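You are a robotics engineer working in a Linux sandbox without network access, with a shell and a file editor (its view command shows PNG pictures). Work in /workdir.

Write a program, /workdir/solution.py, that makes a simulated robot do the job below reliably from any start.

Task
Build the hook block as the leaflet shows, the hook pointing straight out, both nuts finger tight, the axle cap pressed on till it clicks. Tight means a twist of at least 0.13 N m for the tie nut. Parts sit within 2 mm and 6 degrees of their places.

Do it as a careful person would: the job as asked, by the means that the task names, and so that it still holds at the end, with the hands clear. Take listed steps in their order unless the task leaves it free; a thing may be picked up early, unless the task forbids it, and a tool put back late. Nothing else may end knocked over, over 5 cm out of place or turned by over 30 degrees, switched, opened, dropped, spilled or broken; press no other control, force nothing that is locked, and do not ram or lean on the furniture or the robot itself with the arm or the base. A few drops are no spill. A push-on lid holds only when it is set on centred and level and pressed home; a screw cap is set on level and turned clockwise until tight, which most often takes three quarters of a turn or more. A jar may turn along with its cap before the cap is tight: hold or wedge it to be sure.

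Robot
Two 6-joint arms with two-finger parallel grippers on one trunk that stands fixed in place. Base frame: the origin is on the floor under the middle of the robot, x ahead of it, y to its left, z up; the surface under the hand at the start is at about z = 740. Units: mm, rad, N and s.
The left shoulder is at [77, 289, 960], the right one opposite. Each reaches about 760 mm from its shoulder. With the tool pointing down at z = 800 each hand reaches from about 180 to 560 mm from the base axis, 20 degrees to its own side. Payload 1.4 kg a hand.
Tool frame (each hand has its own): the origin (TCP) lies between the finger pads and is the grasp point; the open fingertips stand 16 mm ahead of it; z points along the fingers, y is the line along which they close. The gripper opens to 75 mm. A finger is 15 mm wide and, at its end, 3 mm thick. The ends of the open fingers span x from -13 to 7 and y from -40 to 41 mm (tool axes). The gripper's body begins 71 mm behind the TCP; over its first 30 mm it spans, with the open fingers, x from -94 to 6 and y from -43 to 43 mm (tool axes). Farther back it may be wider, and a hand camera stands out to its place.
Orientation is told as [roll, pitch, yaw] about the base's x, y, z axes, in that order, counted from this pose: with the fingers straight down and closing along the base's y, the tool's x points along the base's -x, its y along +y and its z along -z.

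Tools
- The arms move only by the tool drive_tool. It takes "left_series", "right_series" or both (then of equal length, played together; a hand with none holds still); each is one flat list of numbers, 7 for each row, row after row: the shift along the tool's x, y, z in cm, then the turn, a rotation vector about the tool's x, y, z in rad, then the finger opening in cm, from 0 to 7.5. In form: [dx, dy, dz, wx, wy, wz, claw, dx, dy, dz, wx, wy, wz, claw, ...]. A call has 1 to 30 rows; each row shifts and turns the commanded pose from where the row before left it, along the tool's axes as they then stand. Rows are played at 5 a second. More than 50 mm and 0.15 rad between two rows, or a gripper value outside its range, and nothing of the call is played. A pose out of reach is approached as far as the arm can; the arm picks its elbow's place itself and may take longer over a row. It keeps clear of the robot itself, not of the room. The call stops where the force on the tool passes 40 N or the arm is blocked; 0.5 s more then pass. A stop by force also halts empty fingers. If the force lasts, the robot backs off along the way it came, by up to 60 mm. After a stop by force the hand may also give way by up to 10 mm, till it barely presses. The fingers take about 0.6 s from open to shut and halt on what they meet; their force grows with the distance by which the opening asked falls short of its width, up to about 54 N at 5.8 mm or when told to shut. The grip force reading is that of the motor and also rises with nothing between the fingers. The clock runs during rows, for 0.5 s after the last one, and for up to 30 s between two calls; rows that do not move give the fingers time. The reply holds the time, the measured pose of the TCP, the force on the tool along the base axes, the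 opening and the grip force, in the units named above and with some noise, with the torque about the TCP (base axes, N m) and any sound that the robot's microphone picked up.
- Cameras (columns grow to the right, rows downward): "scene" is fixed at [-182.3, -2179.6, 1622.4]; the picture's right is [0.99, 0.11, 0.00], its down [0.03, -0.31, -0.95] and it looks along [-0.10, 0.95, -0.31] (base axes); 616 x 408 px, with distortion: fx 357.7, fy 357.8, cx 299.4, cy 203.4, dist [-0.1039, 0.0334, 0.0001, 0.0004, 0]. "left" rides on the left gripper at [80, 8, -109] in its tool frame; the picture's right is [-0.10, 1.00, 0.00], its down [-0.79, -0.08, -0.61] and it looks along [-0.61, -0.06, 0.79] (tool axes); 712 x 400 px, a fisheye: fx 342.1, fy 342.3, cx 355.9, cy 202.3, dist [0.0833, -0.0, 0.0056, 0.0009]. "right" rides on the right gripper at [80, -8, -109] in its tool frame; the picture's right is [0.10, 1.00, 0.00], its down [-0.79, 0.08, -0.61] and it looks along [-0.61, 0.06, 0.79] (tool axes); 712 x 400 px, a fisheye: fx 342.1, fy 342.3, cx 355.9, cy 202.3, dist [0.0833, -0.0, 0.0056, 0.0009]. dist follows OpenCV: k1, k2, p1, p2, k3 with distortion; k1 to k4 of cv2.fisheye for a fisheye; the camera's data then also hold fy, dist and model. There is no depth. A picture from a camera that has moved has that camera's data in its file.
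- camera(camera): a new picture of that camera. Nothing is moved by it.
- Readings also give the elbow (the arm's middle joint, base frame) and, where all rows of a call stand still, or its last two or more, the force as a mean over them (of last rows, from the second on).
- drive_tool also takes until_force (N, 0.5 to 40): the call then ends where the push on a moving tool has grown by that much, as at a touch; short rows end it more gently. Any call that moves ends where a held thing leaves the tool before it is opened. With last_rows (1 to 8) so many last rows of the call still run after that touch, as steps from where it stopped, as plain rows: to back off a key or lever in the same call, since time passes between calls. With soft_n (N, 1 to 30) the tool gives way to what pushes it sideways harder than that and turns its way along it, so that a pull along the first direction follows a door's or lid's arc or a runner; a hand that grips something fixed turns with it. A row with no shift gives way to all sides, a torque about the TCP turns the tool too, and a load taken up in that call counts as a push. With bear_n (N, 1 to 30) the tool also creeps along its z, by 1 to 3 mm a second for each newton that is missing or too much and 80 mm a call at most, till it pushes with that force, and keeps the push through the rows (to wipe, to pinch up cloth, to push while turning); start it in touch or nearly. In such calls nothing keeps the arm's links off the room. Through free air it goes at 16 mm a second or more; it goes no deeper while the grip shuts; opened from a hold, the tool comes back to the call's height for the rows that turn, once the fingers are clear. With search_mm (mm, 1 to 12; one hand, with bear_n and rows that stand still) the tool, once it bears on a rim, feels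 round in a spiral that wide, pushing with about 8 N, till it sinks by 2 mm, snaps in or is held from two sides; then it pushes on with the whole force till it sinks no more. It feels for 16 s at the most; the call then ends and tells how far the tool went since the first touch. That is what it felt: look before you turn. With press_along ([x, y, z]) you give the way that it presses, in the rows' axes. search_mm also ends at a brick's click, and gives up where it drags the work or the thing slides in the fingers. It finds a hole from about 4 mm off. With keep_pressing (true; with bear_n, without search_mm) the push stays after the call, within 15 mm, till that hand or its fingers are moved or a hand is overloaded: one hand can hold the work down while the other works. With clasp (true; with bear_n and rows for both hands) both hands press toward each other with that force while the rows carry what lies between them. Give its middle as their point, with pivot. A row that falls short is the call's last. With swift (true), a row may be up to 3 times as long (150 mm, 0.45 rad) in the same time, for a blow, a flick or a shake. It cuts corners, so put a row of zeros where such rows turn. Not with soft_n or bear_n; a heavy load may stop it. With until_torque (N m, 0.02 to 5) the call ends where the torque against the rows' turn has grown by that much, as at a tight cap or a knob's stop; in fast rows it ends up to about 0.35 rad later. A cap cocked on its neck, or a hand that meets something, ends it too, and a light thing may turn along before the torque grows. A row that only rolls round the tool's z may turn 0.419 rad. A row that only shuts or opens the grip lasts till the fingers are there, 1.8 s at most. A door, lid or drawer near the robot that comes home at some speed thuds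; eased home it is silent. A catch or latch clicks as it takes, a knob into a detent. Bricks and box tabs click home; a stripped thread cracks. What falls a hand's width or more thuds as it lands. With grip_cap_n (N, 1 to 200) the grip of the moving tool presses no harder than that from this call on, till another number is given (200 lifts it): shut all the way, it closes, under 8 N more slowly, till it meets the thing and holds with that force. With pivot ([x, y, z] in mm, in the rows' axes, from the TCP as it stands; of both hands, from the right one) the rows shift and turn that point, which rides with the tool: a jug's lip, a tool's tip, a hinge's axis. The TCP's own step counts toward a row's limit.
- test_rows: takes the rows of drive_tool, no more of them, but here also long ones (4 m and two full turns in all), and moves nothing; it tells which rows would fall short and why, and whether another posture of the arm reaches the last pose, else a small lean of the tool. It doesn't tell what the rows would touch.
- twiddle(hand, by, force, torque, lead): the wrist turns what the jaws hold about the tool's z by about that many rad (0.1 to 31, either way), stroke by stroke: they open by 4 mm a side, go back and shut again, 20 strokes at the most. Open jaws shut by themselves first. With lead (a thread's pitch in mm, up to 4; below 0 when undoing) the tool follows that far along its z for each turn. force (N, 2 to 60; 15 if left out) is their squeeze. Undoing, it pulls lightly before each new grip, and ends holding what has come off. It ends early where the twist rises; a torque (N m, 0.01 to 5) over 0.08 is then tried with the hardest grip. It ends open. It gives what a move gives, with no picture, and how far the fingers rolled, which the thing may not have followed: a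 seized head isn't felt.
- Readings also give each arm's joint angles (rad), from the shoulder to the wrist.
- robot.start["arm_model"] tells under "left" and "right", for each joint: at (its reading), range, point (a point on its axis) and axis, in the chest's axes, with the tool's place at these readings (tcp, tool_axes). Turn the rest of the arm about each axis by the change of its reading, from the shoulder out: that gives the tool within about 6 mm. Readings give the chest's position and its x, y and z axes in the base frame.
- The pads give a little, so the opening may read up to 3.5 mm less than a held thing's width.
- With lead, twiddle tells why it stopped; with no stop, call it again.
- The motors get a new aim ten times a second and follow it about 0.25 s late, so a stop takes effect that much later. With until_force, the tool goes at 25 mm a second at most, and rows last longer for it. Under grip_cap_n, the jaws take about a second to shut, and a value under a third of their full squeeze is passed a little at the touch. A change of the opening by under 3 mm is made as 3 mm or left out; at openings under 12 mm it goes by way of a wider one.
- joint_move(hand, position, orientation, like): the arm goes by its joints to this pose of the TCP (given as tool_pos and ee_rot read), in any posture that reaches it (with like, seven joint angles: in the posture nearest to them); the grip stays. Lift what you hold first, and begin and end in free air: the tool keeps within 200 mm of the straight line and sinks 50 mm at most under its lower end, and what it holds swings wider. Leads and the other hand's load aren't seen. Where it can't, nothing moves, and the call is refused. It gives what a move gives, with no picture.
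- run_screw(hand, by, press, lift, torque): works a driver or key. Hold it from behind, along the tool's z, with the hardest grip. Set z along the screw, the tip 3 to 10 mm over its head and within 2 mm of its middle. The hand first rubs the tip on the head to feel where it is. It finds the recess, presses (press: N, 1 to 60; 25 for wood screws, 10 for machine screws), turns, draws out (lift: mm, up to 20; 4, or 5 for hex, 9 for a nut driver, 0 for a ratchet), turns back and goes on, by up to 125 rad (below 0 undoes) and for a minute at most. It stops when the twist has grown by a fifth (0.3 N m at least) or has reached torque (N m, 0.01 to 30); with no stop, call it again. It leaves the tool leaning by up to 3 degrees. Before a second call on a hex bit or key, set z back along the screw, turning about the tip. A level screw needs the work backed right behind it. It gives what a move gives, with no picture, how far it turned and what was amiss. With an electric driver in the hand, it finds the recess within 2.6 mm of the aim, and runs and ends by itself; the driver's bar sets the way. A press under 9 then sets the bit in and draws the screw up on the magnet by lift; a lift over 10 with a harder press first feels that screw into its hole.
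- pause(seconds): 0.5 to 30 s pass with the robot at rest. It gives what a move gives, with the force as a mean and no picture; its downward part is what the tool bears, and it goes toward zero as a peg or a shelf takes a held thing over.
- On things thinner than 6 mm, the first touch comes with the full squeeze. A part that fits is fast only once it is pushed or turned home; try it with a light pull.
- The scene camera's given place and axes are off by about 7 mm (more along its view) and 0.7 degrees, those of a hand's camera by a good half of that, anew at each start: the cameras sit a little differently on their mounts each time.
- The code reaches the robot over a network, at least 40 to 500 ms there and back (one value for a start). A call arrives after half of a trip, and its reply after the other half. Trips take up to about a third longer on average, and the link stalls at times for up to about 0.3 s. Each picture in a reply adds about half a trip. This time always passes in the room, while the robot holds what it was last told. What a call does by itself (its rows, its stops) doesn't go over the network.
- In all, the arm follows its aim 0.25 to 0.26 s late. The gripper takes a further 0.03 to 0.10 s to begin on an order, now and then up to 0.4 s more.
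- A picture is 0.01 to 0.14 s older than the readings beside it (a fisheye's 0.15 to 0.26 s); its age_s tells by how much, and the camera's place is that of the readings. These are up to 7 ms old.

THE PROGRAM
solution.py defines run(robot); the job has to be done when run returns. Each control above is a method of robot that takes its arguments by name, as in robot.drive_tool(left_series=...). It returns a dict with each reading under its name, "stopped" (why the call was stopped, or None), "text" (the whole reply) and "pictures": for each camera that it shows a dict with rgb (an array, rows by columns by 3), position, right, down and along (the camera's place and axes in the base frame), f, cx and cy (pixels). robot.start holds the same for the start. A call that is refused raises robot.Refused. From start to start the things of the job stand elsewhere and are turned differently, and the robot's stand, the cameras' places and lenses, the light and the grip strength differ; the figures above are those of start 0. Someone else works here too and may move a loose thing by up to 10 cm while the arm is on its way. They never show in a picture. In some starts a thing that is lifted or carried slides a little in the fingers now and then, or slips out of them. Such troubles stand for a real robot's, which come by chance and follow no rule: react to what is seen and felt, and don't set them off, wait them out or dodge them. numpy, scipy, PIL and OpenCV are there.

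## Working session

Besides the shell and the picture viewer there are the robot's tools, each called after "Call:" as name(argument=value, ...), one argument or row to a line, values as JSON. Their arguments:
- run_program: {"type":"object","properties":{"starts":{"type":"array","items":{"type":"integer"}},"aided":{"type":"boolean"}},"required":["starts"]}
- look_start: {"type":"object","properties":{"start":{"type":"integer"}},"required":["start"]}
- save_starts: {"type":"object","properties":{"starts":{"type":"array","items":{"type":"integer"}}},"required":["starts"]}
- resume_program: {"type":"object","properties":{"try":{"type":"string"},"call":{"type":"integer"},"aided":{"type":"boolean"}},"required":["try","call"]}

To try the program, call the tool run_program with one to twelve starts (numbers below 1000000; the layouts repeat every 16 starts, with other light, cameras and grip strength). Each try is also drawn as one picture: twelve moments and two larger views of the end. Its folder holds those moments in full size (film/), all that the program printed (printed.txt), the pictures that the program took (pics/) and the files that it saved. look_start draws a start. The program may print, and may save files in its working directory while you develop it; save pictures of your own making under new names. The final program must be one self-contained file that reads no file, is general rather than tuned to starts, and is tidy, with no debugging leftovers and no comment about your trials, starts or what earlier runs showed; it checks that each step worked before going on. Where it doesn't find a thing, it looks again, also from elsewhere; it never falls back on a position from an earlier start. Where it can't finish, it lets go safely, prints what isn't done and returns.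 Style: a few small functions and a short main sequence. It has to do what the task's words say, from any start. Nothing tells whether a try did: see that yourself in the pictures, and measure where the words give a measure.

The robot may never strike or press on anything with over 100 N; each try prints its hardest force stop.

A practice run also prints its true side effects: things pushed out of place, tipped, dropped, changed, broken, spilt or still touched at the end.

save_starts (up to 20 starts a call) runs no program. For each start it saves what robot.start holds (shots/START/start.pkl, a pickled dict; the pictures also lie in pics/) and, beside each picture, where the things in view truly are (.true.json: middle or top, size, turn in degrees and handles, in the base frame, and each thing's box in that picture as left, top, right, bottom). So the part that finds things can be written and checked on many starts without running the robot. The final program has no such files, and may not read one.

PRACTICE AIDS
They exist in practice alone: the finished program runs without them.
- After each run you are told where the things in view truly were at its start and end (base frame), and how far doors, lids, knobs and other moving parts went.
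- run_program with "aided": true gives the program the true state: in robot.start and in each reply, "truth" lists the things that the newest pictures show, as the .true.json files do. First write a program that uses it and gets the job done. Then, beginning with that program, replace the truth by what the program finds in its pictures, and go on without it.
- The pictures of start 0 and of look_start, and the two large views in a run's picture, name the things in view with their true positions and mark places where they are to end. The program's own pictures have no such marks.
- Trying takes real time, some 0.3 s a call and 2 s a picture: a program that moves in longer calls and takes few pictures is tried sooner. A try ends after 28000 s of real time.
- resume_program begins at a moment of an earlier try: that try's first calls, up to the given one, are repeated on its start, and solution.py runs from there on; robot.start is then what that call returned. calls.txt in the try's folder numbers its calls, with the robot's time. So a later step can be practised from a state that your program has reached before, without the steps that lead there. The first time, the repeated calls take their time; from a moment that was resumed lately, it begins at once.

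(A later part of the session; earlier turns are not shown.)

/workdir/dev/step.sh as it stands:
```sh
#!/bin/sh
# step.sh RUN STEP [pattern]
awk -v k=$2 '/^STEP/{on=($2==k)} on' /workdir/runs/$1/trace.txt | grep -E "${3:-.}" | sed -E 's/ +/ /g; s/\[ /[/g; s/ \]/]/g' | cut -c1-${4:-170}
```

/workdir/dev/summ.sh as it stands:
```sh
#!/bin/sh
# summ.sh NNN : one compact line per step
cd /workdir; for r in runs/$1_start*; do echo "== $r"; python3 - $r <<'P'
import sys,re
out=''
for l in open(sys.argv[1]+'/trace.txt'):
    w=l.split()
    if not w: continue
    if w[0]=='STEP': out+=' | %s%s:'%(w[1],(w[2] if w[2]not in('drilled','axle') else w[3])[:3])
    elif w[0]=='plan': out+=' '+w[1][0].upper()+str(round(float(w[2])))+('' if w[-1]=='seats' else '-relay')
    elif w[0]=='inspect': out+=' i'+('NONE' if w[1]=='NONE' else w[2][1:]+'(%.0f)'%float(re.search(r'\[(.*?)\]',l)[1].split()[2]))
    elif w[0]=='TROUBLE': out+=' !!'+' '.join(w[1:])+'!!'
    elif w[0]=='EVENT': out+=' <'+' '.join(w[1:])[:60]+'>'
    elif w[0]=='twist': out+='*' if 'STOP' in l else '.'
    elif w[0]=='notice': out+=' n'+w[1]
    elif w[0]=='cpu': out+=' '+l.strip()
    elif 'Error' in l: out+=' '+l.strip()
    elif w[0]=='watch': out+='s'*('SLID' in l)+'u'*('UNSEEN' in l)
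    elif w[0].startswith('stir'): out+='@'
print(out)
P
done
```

Call:
run_program(
  starts=[32,33,36,37,38,39],
  aided=true,
)

```text
start 32: the program ran to its end; ended at 1203 s after 599 calls; force stops 0; side effects: none; picture: runs/036_start32/film.png
truly, at the start (base frame, mm): sheave washer middle [367.0, 284.0, 741.0], turned -46.0 degrees; sheave bush middle [322.0, 18.0, 748.0], turned -3.0 degrees; rope sheave middle [382.0, 99.0, 748.0], turned -84.0 degrees; sheave washer middle [284.0, 250.0, 757.0], turned -105.0 degrees; sheave bush middle [534.0, 301.0, 748.0], turned 163.0 degrees; rope sheave middle [266.0, 238.0, 748.0], turned 80.0 degrees; sheave washer middle [428.0, 65.0, 750.0], turned -133.0 degrees; spacer tube middle [233.0, 24.0, 761.0], turned -116.0 degrees; spacer tube middle [325.0, -241.0, 761.0], turned -165.0 degrees; crosshead with hook middle [547.0, -262.0, 759.0], turned -85.0 degrees; drilled cheek middle [531.0, -440.0, 760.0], turned -64.0 degrees; tie nut middle [289.0, -305.0, 746.0], turned 132.0 degrees; tie nut middle [356.0, -558.0, 746.0], turned -174.0 degrees; axle cap middle [319.0, -137.0, 746.0], turned -132.0 degrees; studded cheek middle [415.0, -129.0, 786.0], turned -90.0 degrees; hook rest middle [400.0, -390.0, 748.0], turned -90.0 degrees
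truly, at the end (base frame, mm): rope sheave middle [414.0, -105.0, 767.0], turned -114.0 degrees; rope sheave middle [415.0, -105.0, 786.0], turned -142.0 degrees; spacer tube middle [415.0, -159.0, 777.0], turned -54.0 degrees; crosshead with hook middle [413.0, -238.0, 777.0], turned -90.0 degrees; drilled cheek middle [415.0, -129.0, 802.0], turned -90.0 degrees; tie nut middle [415.0, -51.0, 822.0], turned 90.0 degrees; tie nut middle [415.0, -159.0, 822.0], turned 89.0 degrees; axle cap middle [415.0, -105.0, 813.0], turned -117.0 degrees; hook rest middle [400.0, -390.0, 748.0], turned -90.0 degrees; cheek rest middle [531.0, -440.0, 748.0], turned -64.0 degrees
DONE

start 33: the program ran to its end; ended at 1529 s after 872 calls; force stops 7, the hardest at 69 N; side effects: none; picture: runs/036_start33/film.png
truly, at the start (base frame, mm): sheave washer middle [255.0, 136.0, 741.0], turned -10.0 degrees; sheave bush middle [194.0, 50.0, 748.0], turned -8.0 degrees; rope sheave middle [553.0, 241.0, 748.0], turned 135.0 degrees; sheave washer middle [518.0, 375.0, 741.0], turned 115.0 degrees; sheave bush middle [499.0, 91.0, 748.0], turned -110.0 degrees; rope sheave middle [318.0, 276.0, 748.0], turned -62.0 degrees; sheave washer middle [420.0, 139.0, 753.0], turned 96.0 degrees; spacer tube middle [363.0, -197.0, 761.0], turned -89.0 degrees; spacer tube middle [471.0, 13.0, 761.0], turned 60.0 degrees; crosshead with hook middle [273.0, -302.0, 777.0], turned -66.0 degrees; drilled cheek middle [459.0, -293.0, 760.0], turned -109.0 degrees; tie nut middle [190.0, -401.0, 746.0], turned 155.0 degrees; tie nut middle [254.0, 82.0, 746.0], turned 3.0 degrees; axle cap middle [445.0, -129.0, 746.0], turned -114.0 degrees; studded cheek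 middle [365.0, -29.0, 786.0], turned -90.0 degrees; hook rest middle [261.0, -273.0, 748.0], turned -66.0 degrees
truly, at the end (base frame, mm): rope sheave middle [365.0, -5.0, 786.0], turned 105.0 degrees; rope sheave middle [365.0, -5.0, 767.0], turned 44.0 degrees; crosshead with hook middle [364.0, -138.0, 777.0], turned -90.0 degrees; drilled cheek middle [365.0, -29.0, 802.0], turned -90.0 degrees; tie nut middle [190.0, -401.0, 746.0], turned 155.0 degrees; tie nut middle [365.0, -59.0, 822.0], turned 14.0 degrees; axle cap middle [445.0, -129.0, 746.0], turned -114.0 degrees; hook rest middle [261.0, -273.0, 748.0], turned -66.0 degrees; long washer rest middle [428.0, 239.0, 748.0], turned -84.0 degrees; cheek rest middle [459.0, -293.0, 748.0], turned -109.0 degrees
FAILED Trouble('the nut could not be put in its place')

start 36: the program ran to its end; ended at 1413 s after 706 calls; force stops 1, the hardest at 46 N; side effects: none; picture: runs/036_start36/film.png
truly, at the start (base frame, mm): sheave washer middle [336.0, 276.0, 741.0], turned -133.0 degrees; sheave bush middle [400.0, 235.0, 748.0], turned -17.0 degrees; rope sheave middle [446.0, 127.0, 748.0], turned -102.0 degrees; sheave washer middle [401.0, 294.0, 741.0], turned -146.0 degrees; sheave bush middle [571.0, -135.0, 748.0], turned -153.0 degrees; rope sheave middle [646.0, 216.0, 748.0], turned 18.0 degrees; sheave washer middle [306.0, 99.0, 741.0], turned 22.0 degrees; spacer tube middle [653.0, 4.0, 761.0], turned -16.0 degrees; spacer tube middle [366.0, -356.0, 761.0], turned 133.0 degrees; crosshead with hook middle [360.0, -215.0, 761.0], turned 79.0 degrees; drilled cheek middle [551.0, -408.0, 760.0], turned -93.0 degrees; tie nut middle [356.0, -61.0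, 746.0], turned -29.0 degrees; tie nut middle [310.0, -227.0, 746.0], turned 80.0 degrees; axle cap middle [623.0, -207.0, 746.0], turned 126.0 degrees; studded cheek middle [465.0, -79.0, 786.0], turned -90.0 degrees; long washer rest middle [550.0, 190.0, 748.0], turned -90.0 degrees
truly, at the end (base frame, mm): sheave washer middle [465.0, -55.0, 795.0], turned -88.0 degrees; rope sheave middle [465.0, -54.0, 767.0], turned -87.0 degrees; rope sheave middle [465.0, -55.0, 786.0], turned -20.0 degrees; spacer tube middle [465.0, -1.0, 777.0], turned -76.0 degrees; spacer tube middle [465.0, -109.0, 777.0], turned 74.0 degrees; crosshead with hook middle [464.0, -187.0, 777.0], turned -90.0 degrees; drilled cheek middle [465.0, -79.0, 802.0], turned -90.0 degrees; tie nut middle [465.0, -109.0, 822.0], turned -30.0 degrees; tie nut middle [465.0, -1.0, 822.0], turned 30.0 degrees; axle cap middle [465.0, -55.0, 813.0], turned 166.0 degrees; hook rest middle [450.0, -340.0, 748.0], turned -90.0 degrees; cheek rest middle [551.0, -408.0, 748.0], turned -93.0 degrees
DONE

start 37: the program ran to its end; ended at 1328 s after 621 calls; force stops 0; side effects: none; picture: runs/036_start37/film.png
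truly, at the start (base frame, mm): sheave washer middle [502.0, -5.0, 741.0], turned -93.0 degrees; sheave bush middle [261.0, 136.0, 748.0], turned -123.0 degrees; rope sheave middle [391.0, 163.0, 748.0], turned 165.0 degrees; sheave washer middle [259.0, 138.0, 757.0], turned 98.0 degrees; sheave bush middle [295.0, 17.0, 748.0], turned 39.0 degrees; rope sheave middle [337.0, 365.0, 748.0], turned -4.0 degrees; sheave washer middle [566.0, 407.0, 741.0], turned 142.0 degrees; spacer tube middle [340.0, 79.0, 761.0], turned -168.0 degrees; spacer tube middle [284.0, -85.0, 761.0], turned 56.0 degrees; crosshead with hook middle [547.0, -137.0, 760.0], turned 12.0 degrees; drilled cheek middle [519.0, -336.0, 760.0], turned -105.0 degrees; tie nut middle [585.0, -38.0, 746.0], turned -99.0 degrees; tie nut middle [463.0, -210.0, 746.0], turned -15.0 degrees; axle cap middle [239.0, -140.0, 746.0], turned 82.0 degrees; long washer rest middle [499.0, 294.0, 748.0], turned -97.0 degrees; hook rest middle [400.0, -290.0, 748.0], turned -90.0 degrees
truly, at the end (base frame, mm): rope sheave middle [415.0, -5.0, 786.0], turned 165.0 degrees; rope sheave middle [415.0, -6.0, 767.0], turned 166.0 degrees; sheave washer middle [415.0, -5.0, 795.0], turned 76.0 degrees; spacer tube middle [415.0, 48.0, 777.0], turned -137.0 degrees; spacer tube middle [415.0, -59.0, 777.0], turned -64.0 degrees; crosshead with hook middle [414.0, -138.0, 777.0], turned -90.0 degrees; drilled cheek middle [415.0, -29.0, 802.0], turned -90.0 degrees; tie nut middle [415.0, 49.0, 822.0], turned -89.0 degrees; tie nut middle [415.0, -59.0, 822.0], turned -30.0 degrees; axle cap middle [415.0, -5.0, 813.0], turned -86.0 degrees; hook rest middle [400.0, -290.0, 748.0], turned -90.0 degrees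; long washer rest middle [499.0, 294.0, 748.0], turned -97.0 degrees; cheek rest middle [519.0, -336.0, 748.0], turned -105.0 degrees
DONE

start 38: the program ran to its end; ended at 1146 s after 517 calls; force stops 0; side effects: none; picture: runs/036_start38/film.png
truly, at the start (base frame, mm): sheave washer middle [354.0, 355.0, 741.0], turned -52.0 degrees; sheave bush middle [481.0, 2.0, 748.0], turned -167.0 degrees; rope sheave middle [219.0, 190.0, 748.0], turned 85.0 degrees; sheave washer middle [445.0, 22.0, 741.0], turned -22.0 degrees; sheave bush middle [554.0, 96.0, 748.0], turned 113.0 degrees; rope sheave middle [332.0, 253.0, 748.0], turned -88.0 degrees; sheave washer middle [293.0, 100.0, 741.0], turned -78.0 degrees; spacer tube middle [308.0, 176.0, 761.0], turned -110.0 degrees; spacer tube middle [321.0, -257.0, 761.0], turned -145.0 degrees; crosshead with hook middle [488.0, -104.0, 759.0], turned 130.0 degrees; drilled cheek middle [465.0, -381.0, 760.0], turned -105.0 degrees; tie nut middle [467.0, -209.0, 746.0], turned 55.0 degrees; tie nut middle [269.0, -114.0, 746.0], turned 6.0 degrees; axle cap middle [221.0, -263.0, 746.0], turned 93.0 degrees; studded cheek middle [365.0, -79.0, 786.0], turned -90.0 degrees; long washer rest middle [450.0, 190.0, 748.0], turned -90.0 degrees
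truly, at the end (base frame, mm): sheave washer middle [365.0, -55.0, 795.0], turned -98.0 degrees; rope sheave middle [365.0, -55.0, 786.0], turned 103.0 degrees; rope sheave middle [366.0, -56.0, 767.0], turned 148.0 degrees; spacer tube middle [269.0, 151.0, 750.0], turned -61.0 degrees; spacer tube middle [365.0, -110.0, 777.0], turned -24.0 degrees; crosshead with hook middle [488.0, -104.0, 759.0], turned 130.0 degrees; drilled cheek middle [465.0, -381.0, 760.0], turned -105.0 degrees; tie nut middle [467.0, -209.0, 746.0], turned 55.0 degrees; tie nut middle [269.0, -114.0, 746.0], turned 6.0 degrees; axle cap middle [221.0, -263.0, 746.0], turned 93.0 degrees; hook rest middle [350.0, -340.0, 748.0], turned -90.0 degrees; cheek rest middle [465.0, -381.0, 748.0], turned -105.0 degrees; long washer rest middle [450.0, 190.0, 748.0], turned -90.0 degrees
FAILED Trouble('no spacer was found')

start 39: the program ran to its end; ended at 1163 s after 605 calls; force stops 0; side effects: none; picture: runs/036_start39/film.png
truly, at the start (base frame, mm): sheave washer middle [610.0, 240.0, 741.0], turned 12.0 degrees; sheave bush middle [574.0, 162.0, 748.0], turned -151.0 degrees; rope sheave middle [384.0, 186.0, 748.0], turned 56.0 degrees; sheave washer middle [326.0, 56.0, 741.0], turned 15.0 degrees; sheave bush middle [294.0, -84.0, 748.0], turned 121.0 degrees; rope sheave middle [468.0, 416.0, 748.0], turned -97.0 degrees; sheave washer middle [547.0, 310.0, 745.0], turned 35.0 degrees; spacer tube middle [273.0, 48.0, 761.0], turned -95.0 degrees; spacer tube middle [252.0, -319.0, 761.0], turned -81.0 degrees; crosshead with hook middle [332.0, -301.0, 759.0], turned 101.0 degrees; drilled cheek middle [527.0, -358.0, 760.0], turned -103.0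 degrees; tie nut middle [483.0, -78.0, 746.0], turned -19.0 degrees; tie nut middle [540.0, -76.0, 746.0], turned 73.0 degrees; axle cap middle [245.0, -167.0, 746.0], turned 74.0 degrees; studded cheek middle [415.0, -29.0, 786.0], turned -90.0 degrees; hook rest middle [400.0, -290.0, 748.0], turned -90.0 degrees
truly, at the end (base frame, mm): sheave washer middle [415.0, -5.0, 795.0], turned 15.0 degrees; rope sheave middle [415.0, -5.0, 786.0], turned 43.0 degrees; rope sheave middle [415.0, -5.0, 767.0], turned -141.0 degrees; spacer tube middle [415.0, 49.0, 777.0], turned -78.0 degrees; spacer tube middle [415.0, -59.0, 777.0], turned 158.0 degrees; crosshead with hook middle [413.0, -138.0, 777.0], turned -90.0 degrees; drilled cheek middle [415.0, -29.0, 802.0], turned -90.0 degrees; tie nut middle [415.0, -59.0, 822.0], turned 30.0 degrees; tie nut middle [415.0, 49.0, 822.0], turned 89.0 degrees; axle cap middle [415.0, -5.0, 813.0], turned -45.0 degrees; hook rest middle [400.0, -290.0, 748.0], turned -90.0 degrees; cheek rest middle [527.0, -358.0, 748.0], turned -103.0 degrees; long washer rest middle [498.0, 244.0, 748.0], turned -97.0 degrees
DONE
```

```bash
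cd /workdir && sh dev/summ.sh 036
```

```text
== runs/036_start32
 | 0was: L6@ i.77(-1) | 1bus: R6@ i.40(-2) | 2she: R6@ i.63(8) i.61(7) i.49(1) | 3was: L8@ i.74(-0) | 4bus: L7 n1 !!the bush is no longer in its place!! n6 L8@ i.44(0) | 5she: L7s@ i.49(-0) | 6was: L7@ i.76(-1) | 7spa: R5@ i.50(-1) | 8spa: R6@ i.60(-1) | 9cro: R4@ i.67(0) | 10che: n6 n6 n6 n6 n6 R7@ i.40(-0) | 11nut: R5@ i.67(-0) | 12nut: R5@ i.55(-0) | 13cap: R5@ i.77(0) <#593 snap None> | 14hoo: i.63(0) cpu 90.462812893 ['357708', '357708']
== runs/036_start33
 | 0was: L9@@@@@ i.69(-0) | 1bus: L6s@ i.58(-1) | 2she: L6@ i.56(1) | 3was: L5@ i.76(-1) | 4bus: R8 !!the fingers missed the bush!! R9 n1 !!the bush is no longer in its place!! n6 R10 !!the fingers missed the bush!! R11 !!the arm was stopped on its way!! R11 !!the fingers missed the bush!! L12 n1 !!the bush is no longer in its place!! n6 L12 !!the fingers missed the bush!! R12 !!the fingers missed the bush!! R12 n1 !!the bush is no longer in its place!! n6 L12s@ i.47(-0) | 5she: L6@ i.53(0) | 6was: L6@ i.81(-1) | 7spa: L5@ i.46(-0) | 8spa: R8 <#504 None stopped in row 6 (right hand): the held thing left> !!the spacer left the fingers!! iNONE n6 R8@ i.48(-1) | 9cro: R7@ iNONE n6 R7@ iNONE n6 R7@ i.66(0) | 10che: R7@ i.45(-0) | 11nut: L7@ i.53(-1) | 12nut: R12 !!the fingers missed the nut!! R13 !!the fingers missed the nut!! R14 !!the arm was stopped!! R14 !!the arm was stopped!! R15 !!the fingers missed the nut!! R16 !!the fingers missed the nut!! R17 n1 !!the nut is no longer in its place!! n6 R18 !!the arm was stopped on its way!! R18 !!the arm was stopped on its way!! R18 !!the arm was stopped on its way!! R18 !!the arm was stopped on its way!! R18 !!the arm was stopped on its way!! !!the nut could not be put in its place!! cpu 133.274239539 ['408984',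 '408984']
== runs/036_start36
 | 0was: R6@ i.80(0) | 1bus: R5@ i.38(-1) | 2she: L7@ i.60(6) i.48(1) | 3was: L6@ i.80(-0) | 4bus: L7@ i.43(0) | 5she: L7@ i.55(0) | 6was: L7@ i.79(-1) | 7spa: R6@ i.44(-1) | 8spa: L9@@ i.54(-1) | 9cro: R24-relay R14-relay R4 <#420 None stopped in row 3 (right hand): the held thing left> !!the fingers missed the crosshead!! R8 !!the fingers missed the crosshead!! R11 !!the fingers missed the crosshead!! L11-relay n1 !!the crosshead is no longer in its place!! n6 L18-relay R5@ i.62(0) | 10che: R5@@@ i.46(-1) | 11nut: R5@ i.62(-1) | 12nut: R7@ i.62(-1) | 13cap: R8@@ i.69(-0) <#700 snap None> | 14hoo: i.60(0) cpu 127.414053584 ['396612', '338560']
== runs/036_start37
 | 0was: R5@ i.80(-1) | 1bus: n6 R6@ i.42(-1) | 2she: L6 <#121 None stopped in row 6 (left hand): the held thing left > !!the sheave left the fingers!! iNONE n6 L6@ i.57(6) i.46(1) | 3was: R4@ i.81(-1) | 4bus: R6s@ i.54(-1) | 5she: L5@ i.53(0) | 6was: L6@ i.78(-1) | 7spa: R6@ i.56(-1) | 8spa: L6@ i.43(-1) | 9cro: R12-relay R3@ i.71(1) | 10che: R4 <#455 None stopped in row 6 (right hand): the held thing left> !!the drilled cheek left the fingers!! iNONE n6 R4@ i.41(-0) | 11nut: R5@ i.56(-0) | 12nut: R7s@ i.57(-1) | 13cap: R6 n1 !!the axle cap is no longer in its place!! R7@ i.73(0) <#615 snap None> | 14hoo: i.68(0) cpu 118.98665255 ['370116', '360088']
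== runs/036_start38
 | 0was: L4@ i.81(-1) | 1bus: L5@ i.46(-1) | 2she: L6 <#125 None stopped in row 14 (left hand): the held thing left> !!the arm was stopped on its way!! iNONE n6 n6 L6 !!the fingers missed the sheave!! n6 L6s !!the sheave lies badly in the fingers!! L6@ i.57(10) i.57(7) i.52(1) | 3was: R5@ i.82(0) | 4bus: L7@ i.41(-1) | 5she: L7@ i.53(0) | 6was: L5@ i.79(-1) | 7spa: R5@ i.43(-0) | 8spa: R5 n1 !!the spacer is no longer in its place!! n6 n6 n6 n6 n6 n6 !!no spacer was found!! cpu 121.04279415 ['365096', '328156']
== runs/036_start39
 | 0was: L5@@@@@ i.80(-0) | 1bus: L6@ i.35(-1) | 2she: L6 n1 !!the sheave is no longer in its place!! n6 L6@ i.53(8) i.50(1) | 3was: R6@ i.81(-1) | 4bus: L7@ i.33(1) | 5she: L5@ i.50(-0) | 6was: L7@ i.77(-1) | 7spa: R6@ i.51(-1) | 8spa: L6s@ i.46(-1) | 9cro: R4@ i.73(0) | 10che: R5@ i.43(-0) | 11nut: R5s@@s@s i.56(-0) | 12nut: R5@ i.57(-1) | 13cap: R6@ i.75(-0) <#599 snap None> | 14hoo: i.70(0) cpu 91.635089403 ['333744', '333744']
```

```bash
cd /workdir && sh dev/step.sh 036_start33 4 "plan|locate|TROUBLE|press|jaws|took|EVENT|notice" 190 | head -70
```

```text
 plan right 8.1 at [-171. 80. -0.] tilts 0.60 0.60 goal [0. 24. 46.] seats
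 locate #222 [-170.8 80.5 0.3] true-est [-0.2 -1.5 -0.3] tilt 0/0
 locate #227 [-170.5 79.9 0.8] true-est [-0.5 -0.9 -0.8] tilt 0/0
 press3 #233 tip [-173.7 79.7 103.7] load [-165.9 75.2 116.9] F [-0.1, 0.8, 0.0] w 38.1 
 jaws38.0 #234 tip [-173.8 79.7 103.7] load [-166. 75.2 116.9] F [1.0, 1.5, -0.1] w 38.1 
TROUBLE the fingers missed the bush
 plan right 9.1 at [-170. 80. 1.] tilts 0.65 0.65 goal [0. 24. 46.] seats
 notice 1 []
TROUBLE the bush is no longer in its place
 notice 6 [('bush', -170.0, 81.0, -0.0, 0.59)]
 plan right 9.6 at [-170. 81. -0.] tilts 0.25 0.25 goal [0. 24. 46.] seats
 locate #255 [-171.2 80.7 -0.7] true-est [0.2 -1.7 0.7] tilt 0/0
 locate #260 [-171.1 80.9 -1.1] true-est [0.1 -1.9 1.1] tilt 0/0
 press3 #266 tip [-175.9 75.6 117.7] load [-173.1 78.5 133.1] F [0.3, 0.2, 0.9] w 38.1 
 jaws38.0 #267 tip [-175.9 75.5 117.7] load [-173.1 78.4 133.1] F [0.4, 0.9, 0.2] w 38.1 
TROUBLE the fingers missed the bush
 plan right 10.7 at [-171. 81. -1.] tilts 0.75 0.75 goal [0. 24. 59.] seats
TROUBLE the arm was stopped on its way
 plan right 10.7 at [-171. 81. -1.] tilts 0.75 0.75 goal [0. 24. 59.] seats
 locate #273 [-171.1 80.9 -1.1] true-est [0.1 -1.9 1.1] tilt 0/0
 locate #278 [-171.1 80.9 -1.1] true-est [0.1 -1.9 1.1] tilt 0/0
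 press3 #284 tip [-172.4 83.3 100.2] load [-164.7 75.6 112.] F [-0.2, -0.6, 1.1] w 38.1 
 jaws38.0 #285 tip [-172.4 83.2 100.1] load [-164.7 75.6 111.9] F [0.2, -0.2, 0.4] w 38.1 
TROUBLE the fingers missed the bush
 plan left 12.2 at [-171. 81. -1.] tilts 0.65 0.65 goal [0. 24. 67.] seats
 notice 1 []
TROUBLE the bush is no longer in its place
 notice 6 [('bush', -172.0, 81.0, -0.0, 0.4)]
 plan left 12.2 at [-172. 81. -0.] tilts 0.92 0.92 goal [0. 24. 59.] seats
 locate #306 [-172.2 80.8 -0.] true-est [1.2 -1.8 0.] tilt 0/0
 locate #311 [-172.2 80.8 -0.] true-est [1.2 -1.8 0.] tilt 0/0
 press3 #317 tip [-174.1 78. 26.4] load [-174.3 78. 26.6] F [-0.5, 0.3, 2.3] w 37.6 
 jaws38.0 #318 tip [-174.2 78. 26.4] load [-174.4 78. 26.6] F [-0.1, 0.7, 2.1] w 37.6 
TROUBLE the fingers missed the bush
 plan right 12.5 at [-172. 81. -0.] tilts 0.75 0.75 goal [0. 24. 59.] seats
 locate #324 [-173.5 80. 0.2] true-est [2.5 -1. -0.2] tilt 0/0
 locate #329 [-173.5 80. 0.4] true-est [2.5 -1. -0.4] tilt 0/0
 press3 #335 tip [-172.7 81.1 102.6] load [-167.4 71.6 114.3] F [0.2, -0.7, 1.1] w 37.8 
 jaws38.0 #336 tip [-172.7 81.1 102.6] load [-167.4 71.6 114.3] F [0.9, -1.3, 1.3] w 37.8 
TROUBLE the fingers missed the bush
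 plan right 12.4 at [-173. 80. 0.] tilts 0.65 0.65 goal [0. 24. 46.] seats
 notice 1 []
TROUBLE the bush is no longer in its place
 notice 6 [('bush', -169.0, 81.0, -0.0, 0.53)]
 plan left 12.3 at [-169. 81. -0.] tilts 0.25 0.25 goal [0. 24. 59.] seats
 locate #356 [-172.2 79.5 -1.] true-est [1.2 -0.5 1.] tilt 0/0
 locate #361 [-172.1 79.7 -1.8] true-est [1.1 -0.7 1.8] tilt 0/0
 press3 #367 tip [-176.8 76. 1.5] load [-176.6 76. 1.5] F [-0.2, 1.7, 9.1] w 37.4 
 jaws0 #368 tip [-176. 75. 1.3] load [-175.8 75.1 1.3] F [4.1, 1.8, 6.8] w 22.9 
 took #369 0.02 off [0. 0. -0. -0.2 0. -0.] w 22.9 true-est [-0.2 1.7 26.2] tilt 1/1
 jaws38.0 #388 tip [3.7 28.9 66.4] load [-0.2 24.8 58.6] F [0.5, -2.8, -0.6] w 37.6 
```

```bash
cd /workdir && sh dev/step.sh 036_start33 12 "plan|locate|TROUBLE|press|jaws|took|EVENT|notice" 190 | head -60; cat dev/calls.py
```

```text
 plan right 11.5 at [-175. -373. -0.] tilts 0.25 0.25 goal [0. 78. 76.] seats
 locate #774 [-175.2 -372.9 -0.1] true-est [0.2 0.9 0.1] tilt 0/0
 locate #779 [-175.4 -373.3 -0.3] true-est [0.4 1.3 0.3] tilt 0/0
 press3 #785 tip [-177.8 -365.8 124.5] load [-177.4 -366.8 121.7] F [0.3, -0.6, 1.7] w 33.0 
 jaws33.0 #786 tip [-177.8 -365.8 124.5] load [-177.4 -366.8 121.7] F [0.0, 0.1, 1.8] w 33.0 
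TROUBLE the fingers missed the nut
 plan right 12.8 at [-175. -373. -0.] tilts 0.25 0.25 goal [0. 78. 76.] seats
 locate #790 [-176.2 -373.7 -0.2] true-est [1.2 1.7 0.2] tilt 0/0
 locate #795 [-175.4 -373.3 -0.3] true-est [0.4 1.3 0.3] tilt 0/0
 press3 #801 tip [-178.8 -366.7 123.6] load [-178.3 -367.7 120.7] F [-1.5, 0.2, 0.7] w 32.8 
 jaws33.0 #802 tip [-178.8 -366.7 123.6] load [-178.3 -367.7 120.7] F [0.2, 0.1, 0.4] w 32.8 
TROUBLE the fingers missed the nut
 plan right 14.2 at [-175. -373. -0.] tilts 0.25 0.25 goal [0. 78. 76.] seats
 locate #806 [-176.1 -373.9 -0.4] true-est [1.1 1.9 0.4] tilt 0/0
TROUBLE the arm was stopped
 plan right 14.4 at [-176. -374. -0.] tilts 0.25 0.25 goal [0. 78. 76.] seats
 locate #810 [-178.1 -371.4 -0.9] true-est [3.1 -0.6 0.9] tilt 0/0
TROUBLE the arm was stopped
 plan right 14.9 at [-178. -371. -1.] tilts 0.25 0.25 goal [0. 78. 76.] seats
 locate #814 [-175.6 -373.3 -1.] true-est [0.5 1.3 1.] tilt 0/0
 locate #819 [-175.4 -373.4 -1.1] true-est [0.4 1.4 1.1] tilt 0/0
 press3 #825 tip [-181.8 -365.8 124.3] load [-181.3 -366.8 121.5] F [0.0, -0.4, 0.8] w 33.4 
 jaws33.0 #826 tip [-181.8 -365.8 124.3] load [-181.3 -366.8 121.5] F [0.2, 0.8, 2.3] w 33.4 
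TROUBLE the fingers missed the nut
 plan right 15.7 at [-175. -373. -1.] tilts 0.25 0.25 goal [0. 78. 76.] seats
 locate #830 [-175.5 -372.9 -1.3] true-est [0.5 0.9 1.3] tilt 0/0
 locate #835 [-175.7 -373.1 -1.5] true-est [0.7 1.1 1.5] tilt 0/0
 press3 #841 tip [-178.3 -367.1 123.1] load [-177.7 -368.1 120.2] F [0.0, 0.5, 1.4] w 33.0 
 jaws33.0 #842 tip [-178.3 -367. 123.1] load [-177.7 -368. 120.2] F [0.1, -0.4, 1.8] w 33.0 
TROUBLE the fingers missed the nut
 plan right 17.4 at [-176. -373. -2.] tilts 0.25 0.25 goal [0. 78. 76.] seats
 notice 1 []
TROUBLE the nut is no longer in its place
 notice 6 [('nut', -175.0, -373.0, -0.0, 0.61)]
 plan right 18.3 at [-175. -373. -0.] tilts 0.25 0.25 goal [0. 78. 76.] seats
TROUBLE the arm was stopped on its way
 plan right 18.3 at [-175. -373. -0.] tilts 0.25 0.25 goal [0. 78. 76.] seats
TROUBLE the arm was stopped on its way
 plan right 18.3 at [-175. -373. -0.] tilts 0.25 0.25 goal [0. 78. 76.] seats
TROUBLE the arm was stopped on its way
 plan right 18.3 at [-175. -373. -0.] tilts 0.25 0.25 goal [0. 78. 76.] seats
TROUBLE the arm was stopped on its way
 plan right 18.3 at [-175. -373. -0.] tilts 0.25 0.25 goal [0. 78. 76.] seats
TROUBLE the arm was stopped on its way
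TROUBLE the nut could not be put in its place
 jaws75.0 #870 tip [-178.1 -369.8 145.6] load [-177.5 -370.8 142.8] F [1.5, -0.5, -0.8] w 75.0 
import pickle,sys,numpy as np
LOG,V=pickle.load(open(f'/workdir/runs/{sys.argv[1]}/log.pkl','rb')); a,b=int(sys.argv[2]),int(sys.argv[3])
for _,n,name,kw,r in LOG:
    if a<=n<=b and name!='camera':
        h='left' if 'left_series' in kw or kw.get('hand')=='left' else 'right'
        s=np.reshape(kw.get(h+'_series',[0]*7),(-1,7))
        print(n,name,h[0],len(s),(s[:,:3].sum(0)*10).round(1),{k:v for k,v in kw.items() if 'series' not in k and k!='press_along'},r[h+'_tool_pos'],r[h+'_joint angles'],r[h+'_ft_force'],r[h+'_gripper_width'],r['stopped'] or '',{k:v for k,v in r.items() if ' ' in k and k.split('_')[-1] not in('joint angles','mean force') and 'chest' not in k and 'allow' not in k} or '')
        if len(sys.argv)>4: print(r['text'][-int(sys.argv[4]):])
```

```bash
cd /workdir && python3 dev/calls.py 036_start33 220 235 | cut -c1-330; echo; python3 dev/calls.py 036_start33 772 786 | cut -c1-330; python3 dev/calls.py 036_start33 232 232 700; python3 dev/calls.py 036_start33 784 784 700; python3 dev/calls.py 036_start33 807 809 | cut -c1-400;  python3 dev/calls.py 036_start33 858 862 | cut -c1-400
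```

```text
220 drive_tool r 30 [-659.6  180.6  310.3] {} [187.5, 78.5, 882.8] [1.101, 0.391, 0.0, 1.778, 0.798, 0.969, -1.513] [-0.2, 1.3, 1.5] 75.0  {'head pan, tilt': [-0.234, 1.131]}
221 drive_tool r 4 [32.1  6.8 46.6] {} [187.4, 78.2, 880.3] [1.1, 0.394, 0.0, 1.784, 0.791, 0.969, -1.513] [-0.7, -0.9, 1.7] 75.0  {'right hand out of reach, approached as far as the arm can': "row 1 (row 1: the arm would meet the robot's body; short by 24.0 mm and 0.0 rad)", 'head pan, tilt': [-0.234, 1.131]}
223 drive_tool r 11 [46.2  9.8 71.3] {} [187.4, 78.2, 880.3] [1.1, 0.394, 0.0, 1.784, 0.791, 0.969, -1.513] [0.3, -0.5, 1.0] 75.0  {'right hand out of reach, approached as far as the arm can': "row 1 (row 1: the arm would meet the robot's body; short by 10.0 mm and 0.0 rad)", 'head pan, tilt': [-0.234, 1.131]}
224 drive_tool r 10 [36.9  7.8 57.1] {} [187.4, 78.2, 880.2] [1.1, 0.394, 0.0, 1.784, 0.791, 0.969, -1.513] [-0.5, -0.3, 0.7] 75.0  {'right hand out of reach, approached as far as the arm can': "row 1 (row 1: the arm would meet the robot's body; short by 9.0 mm and 0.0 rad)", 'head pan, tilt': [-0.234, 1.131]}
225 drive_tool r 7 [23.   4.9 35.7] {} [187.4, 78.1, 880.2] [1.1, 0.394, 0.0, 1.784, 0.791, 0.969, -1.513] [-1.4, -1.2, 1.7] 75.0  {'right hand out of reach, approached as far as the arm can': "row 1 (row 1: the arm would meet the robot's body; short by 10.0 mm and 0.0 rad)", 'head pan, tilt': [-0.234, 1.131]}
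226 drive_tool r 7 [23.   4.8 35.7] {} [187.4, 78.1, 880.2] [1.1, 0.394, 0.0, 1.784, 0.791, 0.969, -1.513] [-0.9, -1.0, 0.7] 75.0  {'right hand out of reach, approached as far as the arm can': "row 1 (row 1: the arm would meet the robot's body; short by 9.0 mm and 0.0 rad)", 'head pan, tilt': [-0.234, 1.131]}
228 drive_tool r 12 [48.6 10.5 73.9] {} [187.2, 78.9, 879.1] [1.101, 0.401, 0.0, 1.778, 0.796, 0.969, -1.52] [-2.3, -2.9, 1.0] 38.1  {'right hand out of reach, approached as far as the arm can': "row 1 (row 1: the arm would meet the robot's body; short by 10.0 mm and 0.0 rad)", 'head pan, tilt': [-0.234, 1.131]}
229 drive_tool r 10 [38.6  8.7 58.1] {} [185.8, 77.7, 871.0] [1.103, 0.401, 0.0, 1.813, 0.75, 0.969, -1.518] [0.0, 1.6, 0.1] 38.1  {'right hand out of reach, approached as far as the arm can': "row 2 (row 2: the arm would meet the robot's body; short by 8.0 mm and 0.0 rad)", 'head pan, tilt': [-0.234, 1.131]}
230 drive_tool r 7 [22.2  4.2 32.9] {} [185.8, 77.6, 871.1] [1.103, 0.401, 0.0, 1.813, 0.75, 0.969, -1.518] [1.9, 0.7, 0.4] 38.1  {'right hand out of reach, approached as far as the arm can': "row 1 (row 1: the arm would meet the robot's body; short by 9.0 mm and 0.0 rad)", 'head pan, tilt': [-0.234, 1.131]}
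231 drive_tool r 7 [22.2  4.1 33. ] {} [185.8, 77.6, 871.0] [1.103, 0.401, 0.0, 1.813, 0.75, 0.969, -1.518] [1.3, 0.8, 0.4] 38.1  {'right hand out of reach, approached as far as the arm can': "row 1 (row 1: the arm would meet the robot's body; short by 9.0 mm and 0.0 rad)", 'head pan, tilt': [-0.234, 1.131]}
232 drive_tool r 19 [55.2 10.7 81.7] {} [185.8, 77.6, 871.0] [1.103, 0.401, 0.0, 1.813, 0.75, 0.969, -1.518] [1.4, 0.8, 0.7] 38.1  {'right hand out of reach, approached as far as the arm can': "row 1 (row 1: the arm would meet the robot's body; short by 6.0 mm and 0.0 rad)", 'head pan, tilt': [-0.234, 1.131]}
233 drive_tool r 6 [0. 0. 0.] {'bear_n': 3} [185.8, 77.6, 871.0] [1.103, 0.401, 0.0, 1.813, 0.75, 0.969, -1.518] [-0.1, 0.8, 0.0] 38.1  {'right hand out of reach, approached as far as the arm can': "row 1 (row 1: the arm would meet the robot's body; short by 0.0 mm and 0.0 rad)", 'head pan, tilt': [-0.234, 1.131]}
234 drive_tool r 2 [0. 0. 0.] {} [185.7, 77.6, 871.0] [1.103, 0.401, 0.0, 1.813, 0.75, 0.969, -1.518] [1.0, 1.5, -0.1] 38.1  {'head pan, tilt': [-0.234, 1.131]}
235 drive_tool r 5 [-16.9  -3.6 -24.9] {} [186.5, 76.8, 900.2] [1.101, 0.363, 0.0, 1.745, 0.86, 0.969, -1.52] [0.0, 0.7, -1.3] 38.1  {'head pan, tilt': [-0.234, 1.131]}

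772 drive_tool l 26 [116.1 505.3 -31. ] {} [233.1, 449.3, 957.5] [-0.574, 0.023, 0.0, 1.906, 1.267, 1.616, -0.578] [0.9, 1.1, 0.8] 74.6  {'head pan, tilt': [-0.234, 1.131], 'stops so far': 1}
773 drive_tool r 18 [ 47.   87.2 158.7] {} [178.2, -418.3, 877.3] [-0.867, -0.005, 0.0, 2.29, 0.997, 1.531, 0.155] [-2.3, -0.4, 1.2] 73.7  {'right hand out of reach, approached as far as the arm can': "row 14 (row 14: the arm would meet the robot's body; short by 16.0 mm and 0.0 rad)", 'head pan, tilt': [-0.234, 1.131], 'stops s
775 drive_tool r 13 [-15.5  -3.9  98.7] {} [178.2, -418.3, 877.3] [-0.867, -0.005, 0.0, 2.29, 0.997, 1.531, 0.155] [-0.5, -0.2, 0.8] 73.7  {'right hand out of reach, approached as far as the arm can': "row 1 (row 1: the arm would meet the robot's body; short by 10.0 mm and 0.0 rad)", 'head pan, tilt': [-0.234, 1.131], 'stops so 
776 drive_tool r 11 [-12.5  -3.1  79. ] {} [178.2, -418.3, 877.3] [-0.867, -0.005, 0.0, 2.29, 0.997, 1.531, 0.155] [0.2, 0.5, 2.1] 73.7  {'right hand out of reach, approached as far as the arm can': "row 1 (row 1: the arm would meet the robot's body; short by 9.0 mm and 0.0 rad)", 'head pan, tilt': [-0.234, 1.131], 'stops so far
777 drive_tool r 8 [-7.9 -1.9 49.3] {} [178.0, -418.6, 876.8] [-0.869, -0.003, 0.0, 2.292, 0.995, 1.531, 0.155] [0.4, 0.7, 1.0] 73.7  {'right hand out of reach, approached as far as the arm can': "row 1 (row 1: the arm would meet the robot's body; short by 8.0 mm and 0.0 rad)", 'head pan, tilt': [-0.234, 1.131], 'stops so far': 
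778 drive_tool r 8 [-7.7 -1.8 49.1] {} [178.0, -418.6, 876.8] [-0.869, -0.003, 0.0, 2.292, 0.995, 1.531, 0.155] [-0.6, 0.6, 0.6] 73.7  {'right hand out of reach, approached as far as the arm can': "row 1 (row 1: the arm would meet the robot's body; short by 8.0 mm and 0.0 rad)", 'head pan, tilt': [-0.234, 1.131], 'stops so far':
780 drive_tool r 13 [-16.2  -4.  102.3] {} [178.5, -418.5, 876.0] [-0.869, -0.005, 0.0, 2.295, 0.988, 1.529, 0.157] [-2.6, 2.8, -1.1] 33.0  {'right hand out of reach, approached as far as the arm can': "row 1 (row 1: the arm would meet the robot's body; short by 10.0 mm and 0.0 rad)", 'head pan, tilt': [-0.234, 1.131], 'stops so
781 drive_tool r 11 [-12.5  -3.8  81.3] {} [178.7, -418.5, 876.0] [-0.869, -0.005, 0.0, 2.295, 0.988, 1.527, 0.157] [-2.3, 1.2, 0.0] 33.0  {'right hand out of reach, approached as far as the arm can': "row 1 (row 1: the arm would meet the robot's body; short by 10.0 mm and 0.0 rad)", 'head pan, tilt': [-0.234, 1.131], 'stops so 
782 drive_tool r 8 [-7.8 -2.5 50.8] {} [178.7, -418.5, 876.1] [-0.869, -0.005, 0.0, 2.295, 0.988, 1.527, 0.157] [-1.0, 1.7, -0.5] 33.0  {'right hand out of reach, approached as far as the arm can': "row 1 (row 1: the arm would meet the robot's body; short by 8.0 mm and 0.0 rad)", 'head pan, tilt': [-0.234, 1.131], 'stops so far'
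783 drive_tool r 8 [-7.8 -2.5 50.8] {} [178.7, -418.5, 876.1] [-0.869, -0.005, 0.0, 2.295, 0.988, 1.527, 0.157] [-0.8, 1.2, 0.0] 33.0  {'right hand out of reach, approached as far as the arm can': "row 1 (row 1: the arm would meet the robot's body; short by 9.0 mm and 0.0 rad)", 'head pan, tilt': [-0.234, 1.131], 'stops so far':
784 drive_tool r 23 [-18.1  -5.4 120.7] {} [178.7, -418.5, 876.1] [-0.869, -0.005, 0.0, 2.295, 0.988, 1.527, 0.157] [-1.1, 0.8, -0.1] 33.0  {'right hand out of reach, approached as far as the arm can': "row 1 (row 1: the arm would meet the robot's body; short by 6.0 mm and 0.0 rad)", 'head pan, tilt': [-0.234, 1.131], 'stops so 
785 drive_tool r 6 [0. 0. 0.] {'bear_n': 3} [178.1, -418.3, 875.4] [-0.871, -0.005, 0.0, 2.297, 0.984, 1.527, 0.157] [0.3, -0.6, 1.7] 33.0  {'right hand out of reach, approached as far as the arm can': "row 1 (row 1: the arm would meet the robot's body; short by 0.0 mm and 0.0 rad)", 'head pan, tilt': [-0.234, 1.131], 'stops so 
786 drive_tool r 2 [0. 0. 0.] {} [178.1, -418.3, 875.4] [-0.871, -0.005, 0.0, 2.297, 0.984, 1.527, 0.157] [0.0, 0.1, 1.8] 33.0  {'head pan, tilt': [-0.234, 1.131], 'stops so far': 1}
232 drive_tool r 19 [55.2 10.7 81.7] {} [185.8, 77.6, 871.0] [1.103, 0.401, 0.0, 1.813, 0.75, 0.969, -1.518] [1.4, 0.8, 0.7] 38.1  {'right hand out of reach, approached as far as the arm can': "row 1 (row 1: the arm would meet the robot's body; short by 6.0 mm and 0.0 rad)", 'head pan, tilt': [-0.234, 1.131]}
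 1.911, 1.278, 1.616, -0.571]
left_elbow: [78.0, 312.2, 1224.1]
right_tool_pos: [185.8, 77.6, 871.0]
right_ee_rot: [-0.176, -0.602, 2.732]
right_ft_force: [1.4, 0.8, 0.7]
right_wrist_torque: [-0.01, 0.0, -0.02]
right_gripper_width: 38.1
right_finger_force: 0.0
right_joint angles: [1.103, 0.401, 0.0, 1.813, 0.75, 0.969, -1.518]
right_elbow: [115.0, -189.8, 1203.1]
right hand out of reach, approached as far as the arm can: row 1 (row 1: the arm would meet the robot's body; short by 6.0 mm and 0.0 rad)
right joints allow a turn about the tool's z of: [3.665, -0.524]
chest position: [-0.1, 0.1, 960.0]
chest axes: [[1.0, 0.0, 0.0], [0.0, 1.0, 0.0], [0.0, 0.0, 1.0]]
head pan, tilt: [-0.234, 1.131]
784 drive_tool r 23 [-18.1  -5.4 120.7] {} [178.7, -418.5, 876.1] [-0.869, -0.005, 0.0, 2.295, 0.988, 1.527, 0.157] [-1.1, 0.8, -0.1] 33.0  {'right hand out of reach, approached as far as the arm can': "row 1 (row 1: the arm would meet the robot's body; short by 6.0 mm and 0.0 rad)", 'head pan, tilt': [-0.234, 1.131], 'stops so far': 1}
.616, -0.578]
left_elbow: [81.9, 314.0, 1224.1]
right_tool_pos: [178.7, -418.5, 876.1]
right_ee_rot: [0.021, 0.141, -1.028]
right_ft_force: [-1.1, 0.8, -0.1]
right_wrist_torque: [0.0, 0.0, 0.02]
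right_gripper_width: 33.0
right_finger_force: 0.1
right_joint angles: [-0.869, -0.005, 0.0, 2.295, 0.988, 1.527, 0.157]
right_elbow: [72.0, -314.1, 1224.0]
right hand out of reach, approached as far as the arm can: row 1 (row 1: the arm would meet the robot's body; short by 6.0 mm and 0.0 rad)
right joints allow a turn about the tool's z of: [1.92, -2.443]
chest position: [-0.1, 0.1, 960.0]
chest axes: [[1.0, 0.0, 0.0], [0.0, 1.0, 0.0], [0.0, 0.0, 1.0]]
head pan, tilt: [-0.234, 1.131]
stops so far: 1
807 drive_tool r 13 [-11.7  -2.8  98.7] {} [177.3, -421.5, 867.9] [-0.867, 0.028, 0.0, 2.302, 0.958, 1.539, 0.134] [2.9, -0.4, 4.8] 74.8 stopped in row 4 (right hand): the force on the tool passed its limit at 69 N (the readings are from after the stop) (hand on the robot's body); the commanded pose is now the measured one {'head pan, tilt': [-0.234, 1.131], 'stops so far': '2, the hardest at 69 N
808 drive_tool r 5 [  4.5   0.5 -29.9] {} [177.5, -421.4, 899.3] [-0.867, -0.026, 0.0, 2.218, 1.098, 1.539, 0.134] [1.2, 0.8, -2.1] 75.0  {'head pan, tilt': [-0.234, 1.131], 'stops so far': '2, the hardest at 69 N'}
809 drive_tool r 7 [-12.7  -2.4  92.1] {} [175.2, -420.5, 863.7] [-0.867, 0.028, 0.0, 2.321, 0.937, 1.543, 0.12] [11.5, -5.6, 31.0] 74.6  {'right hand out of reach, approached as far as the arm can': "row 4 (row 4: the arm would meet the robot's body; short by 21.0 mm and 0.0 rad)", 'head pan, tilt': [-0.234, 1.131], 'stops so far': '2, the hardest at 69 N'}
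858 drive_tool r 8 [115.5 -29.2 -24.4] {} [342.8, -451.6, 953.7] [-0.435, 0.23, 0.0, 1.66, 1.134, 1.571, -0.429] [3.9, -1.1, 0.6] 75.0  {'head pan, tilt': [-0.234, 1.131], 'stops so far': '3, the hardest at 69 N'}
860 drive_tool r 15 [152.7 -33.9 144.9] {} [179.5, -422.2, 866.5] [-0.815, 0.038, 0.0, 2.295, 0.951, 1.569, 0.063] [3.1, -1.2, 4.7] 74.8 stopped in row 13 (right hand): the force on the tool passed its limit at 48 N (the readings are from after the stop) (hand on the robot's body); the commanded pose is now the measured one {'head pan, tilt': [-0.234, 1.131], 'stops so far': '4, the hardest at 69 
861 drive_tool r 5 [  4.4  -0.  -29.9] {} [179.8, -421.8, 895.9] [-0.813, -0.021, 0.0, 2.224, 1.08, 1.567, 0.063] [1.3, 0.1, -0.9] 75.0  {'head pan, tilt': [-0.234, 1.131], 'stops so far': '4, the hardest at 69 N'}
862 drive_tool r 7 [-10.6  -0.3  88.7] {} [180.8, -421.4, 866.5] [-0.817, 0.04, 0.0, 2.293, 0.953, 1.56, 0.073] [3.5, -1.5, 4.4] 74.8 stopped in row 5 (right hand): the force on the tool passed its limit at 50 N (the readings are from after the stop) (hand on the robot's body); the commanded pose is now the measured one {'head pan, tilt': [-0.234, 1.131], 'stops so far': '5, the hardest at 69 N', 
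```

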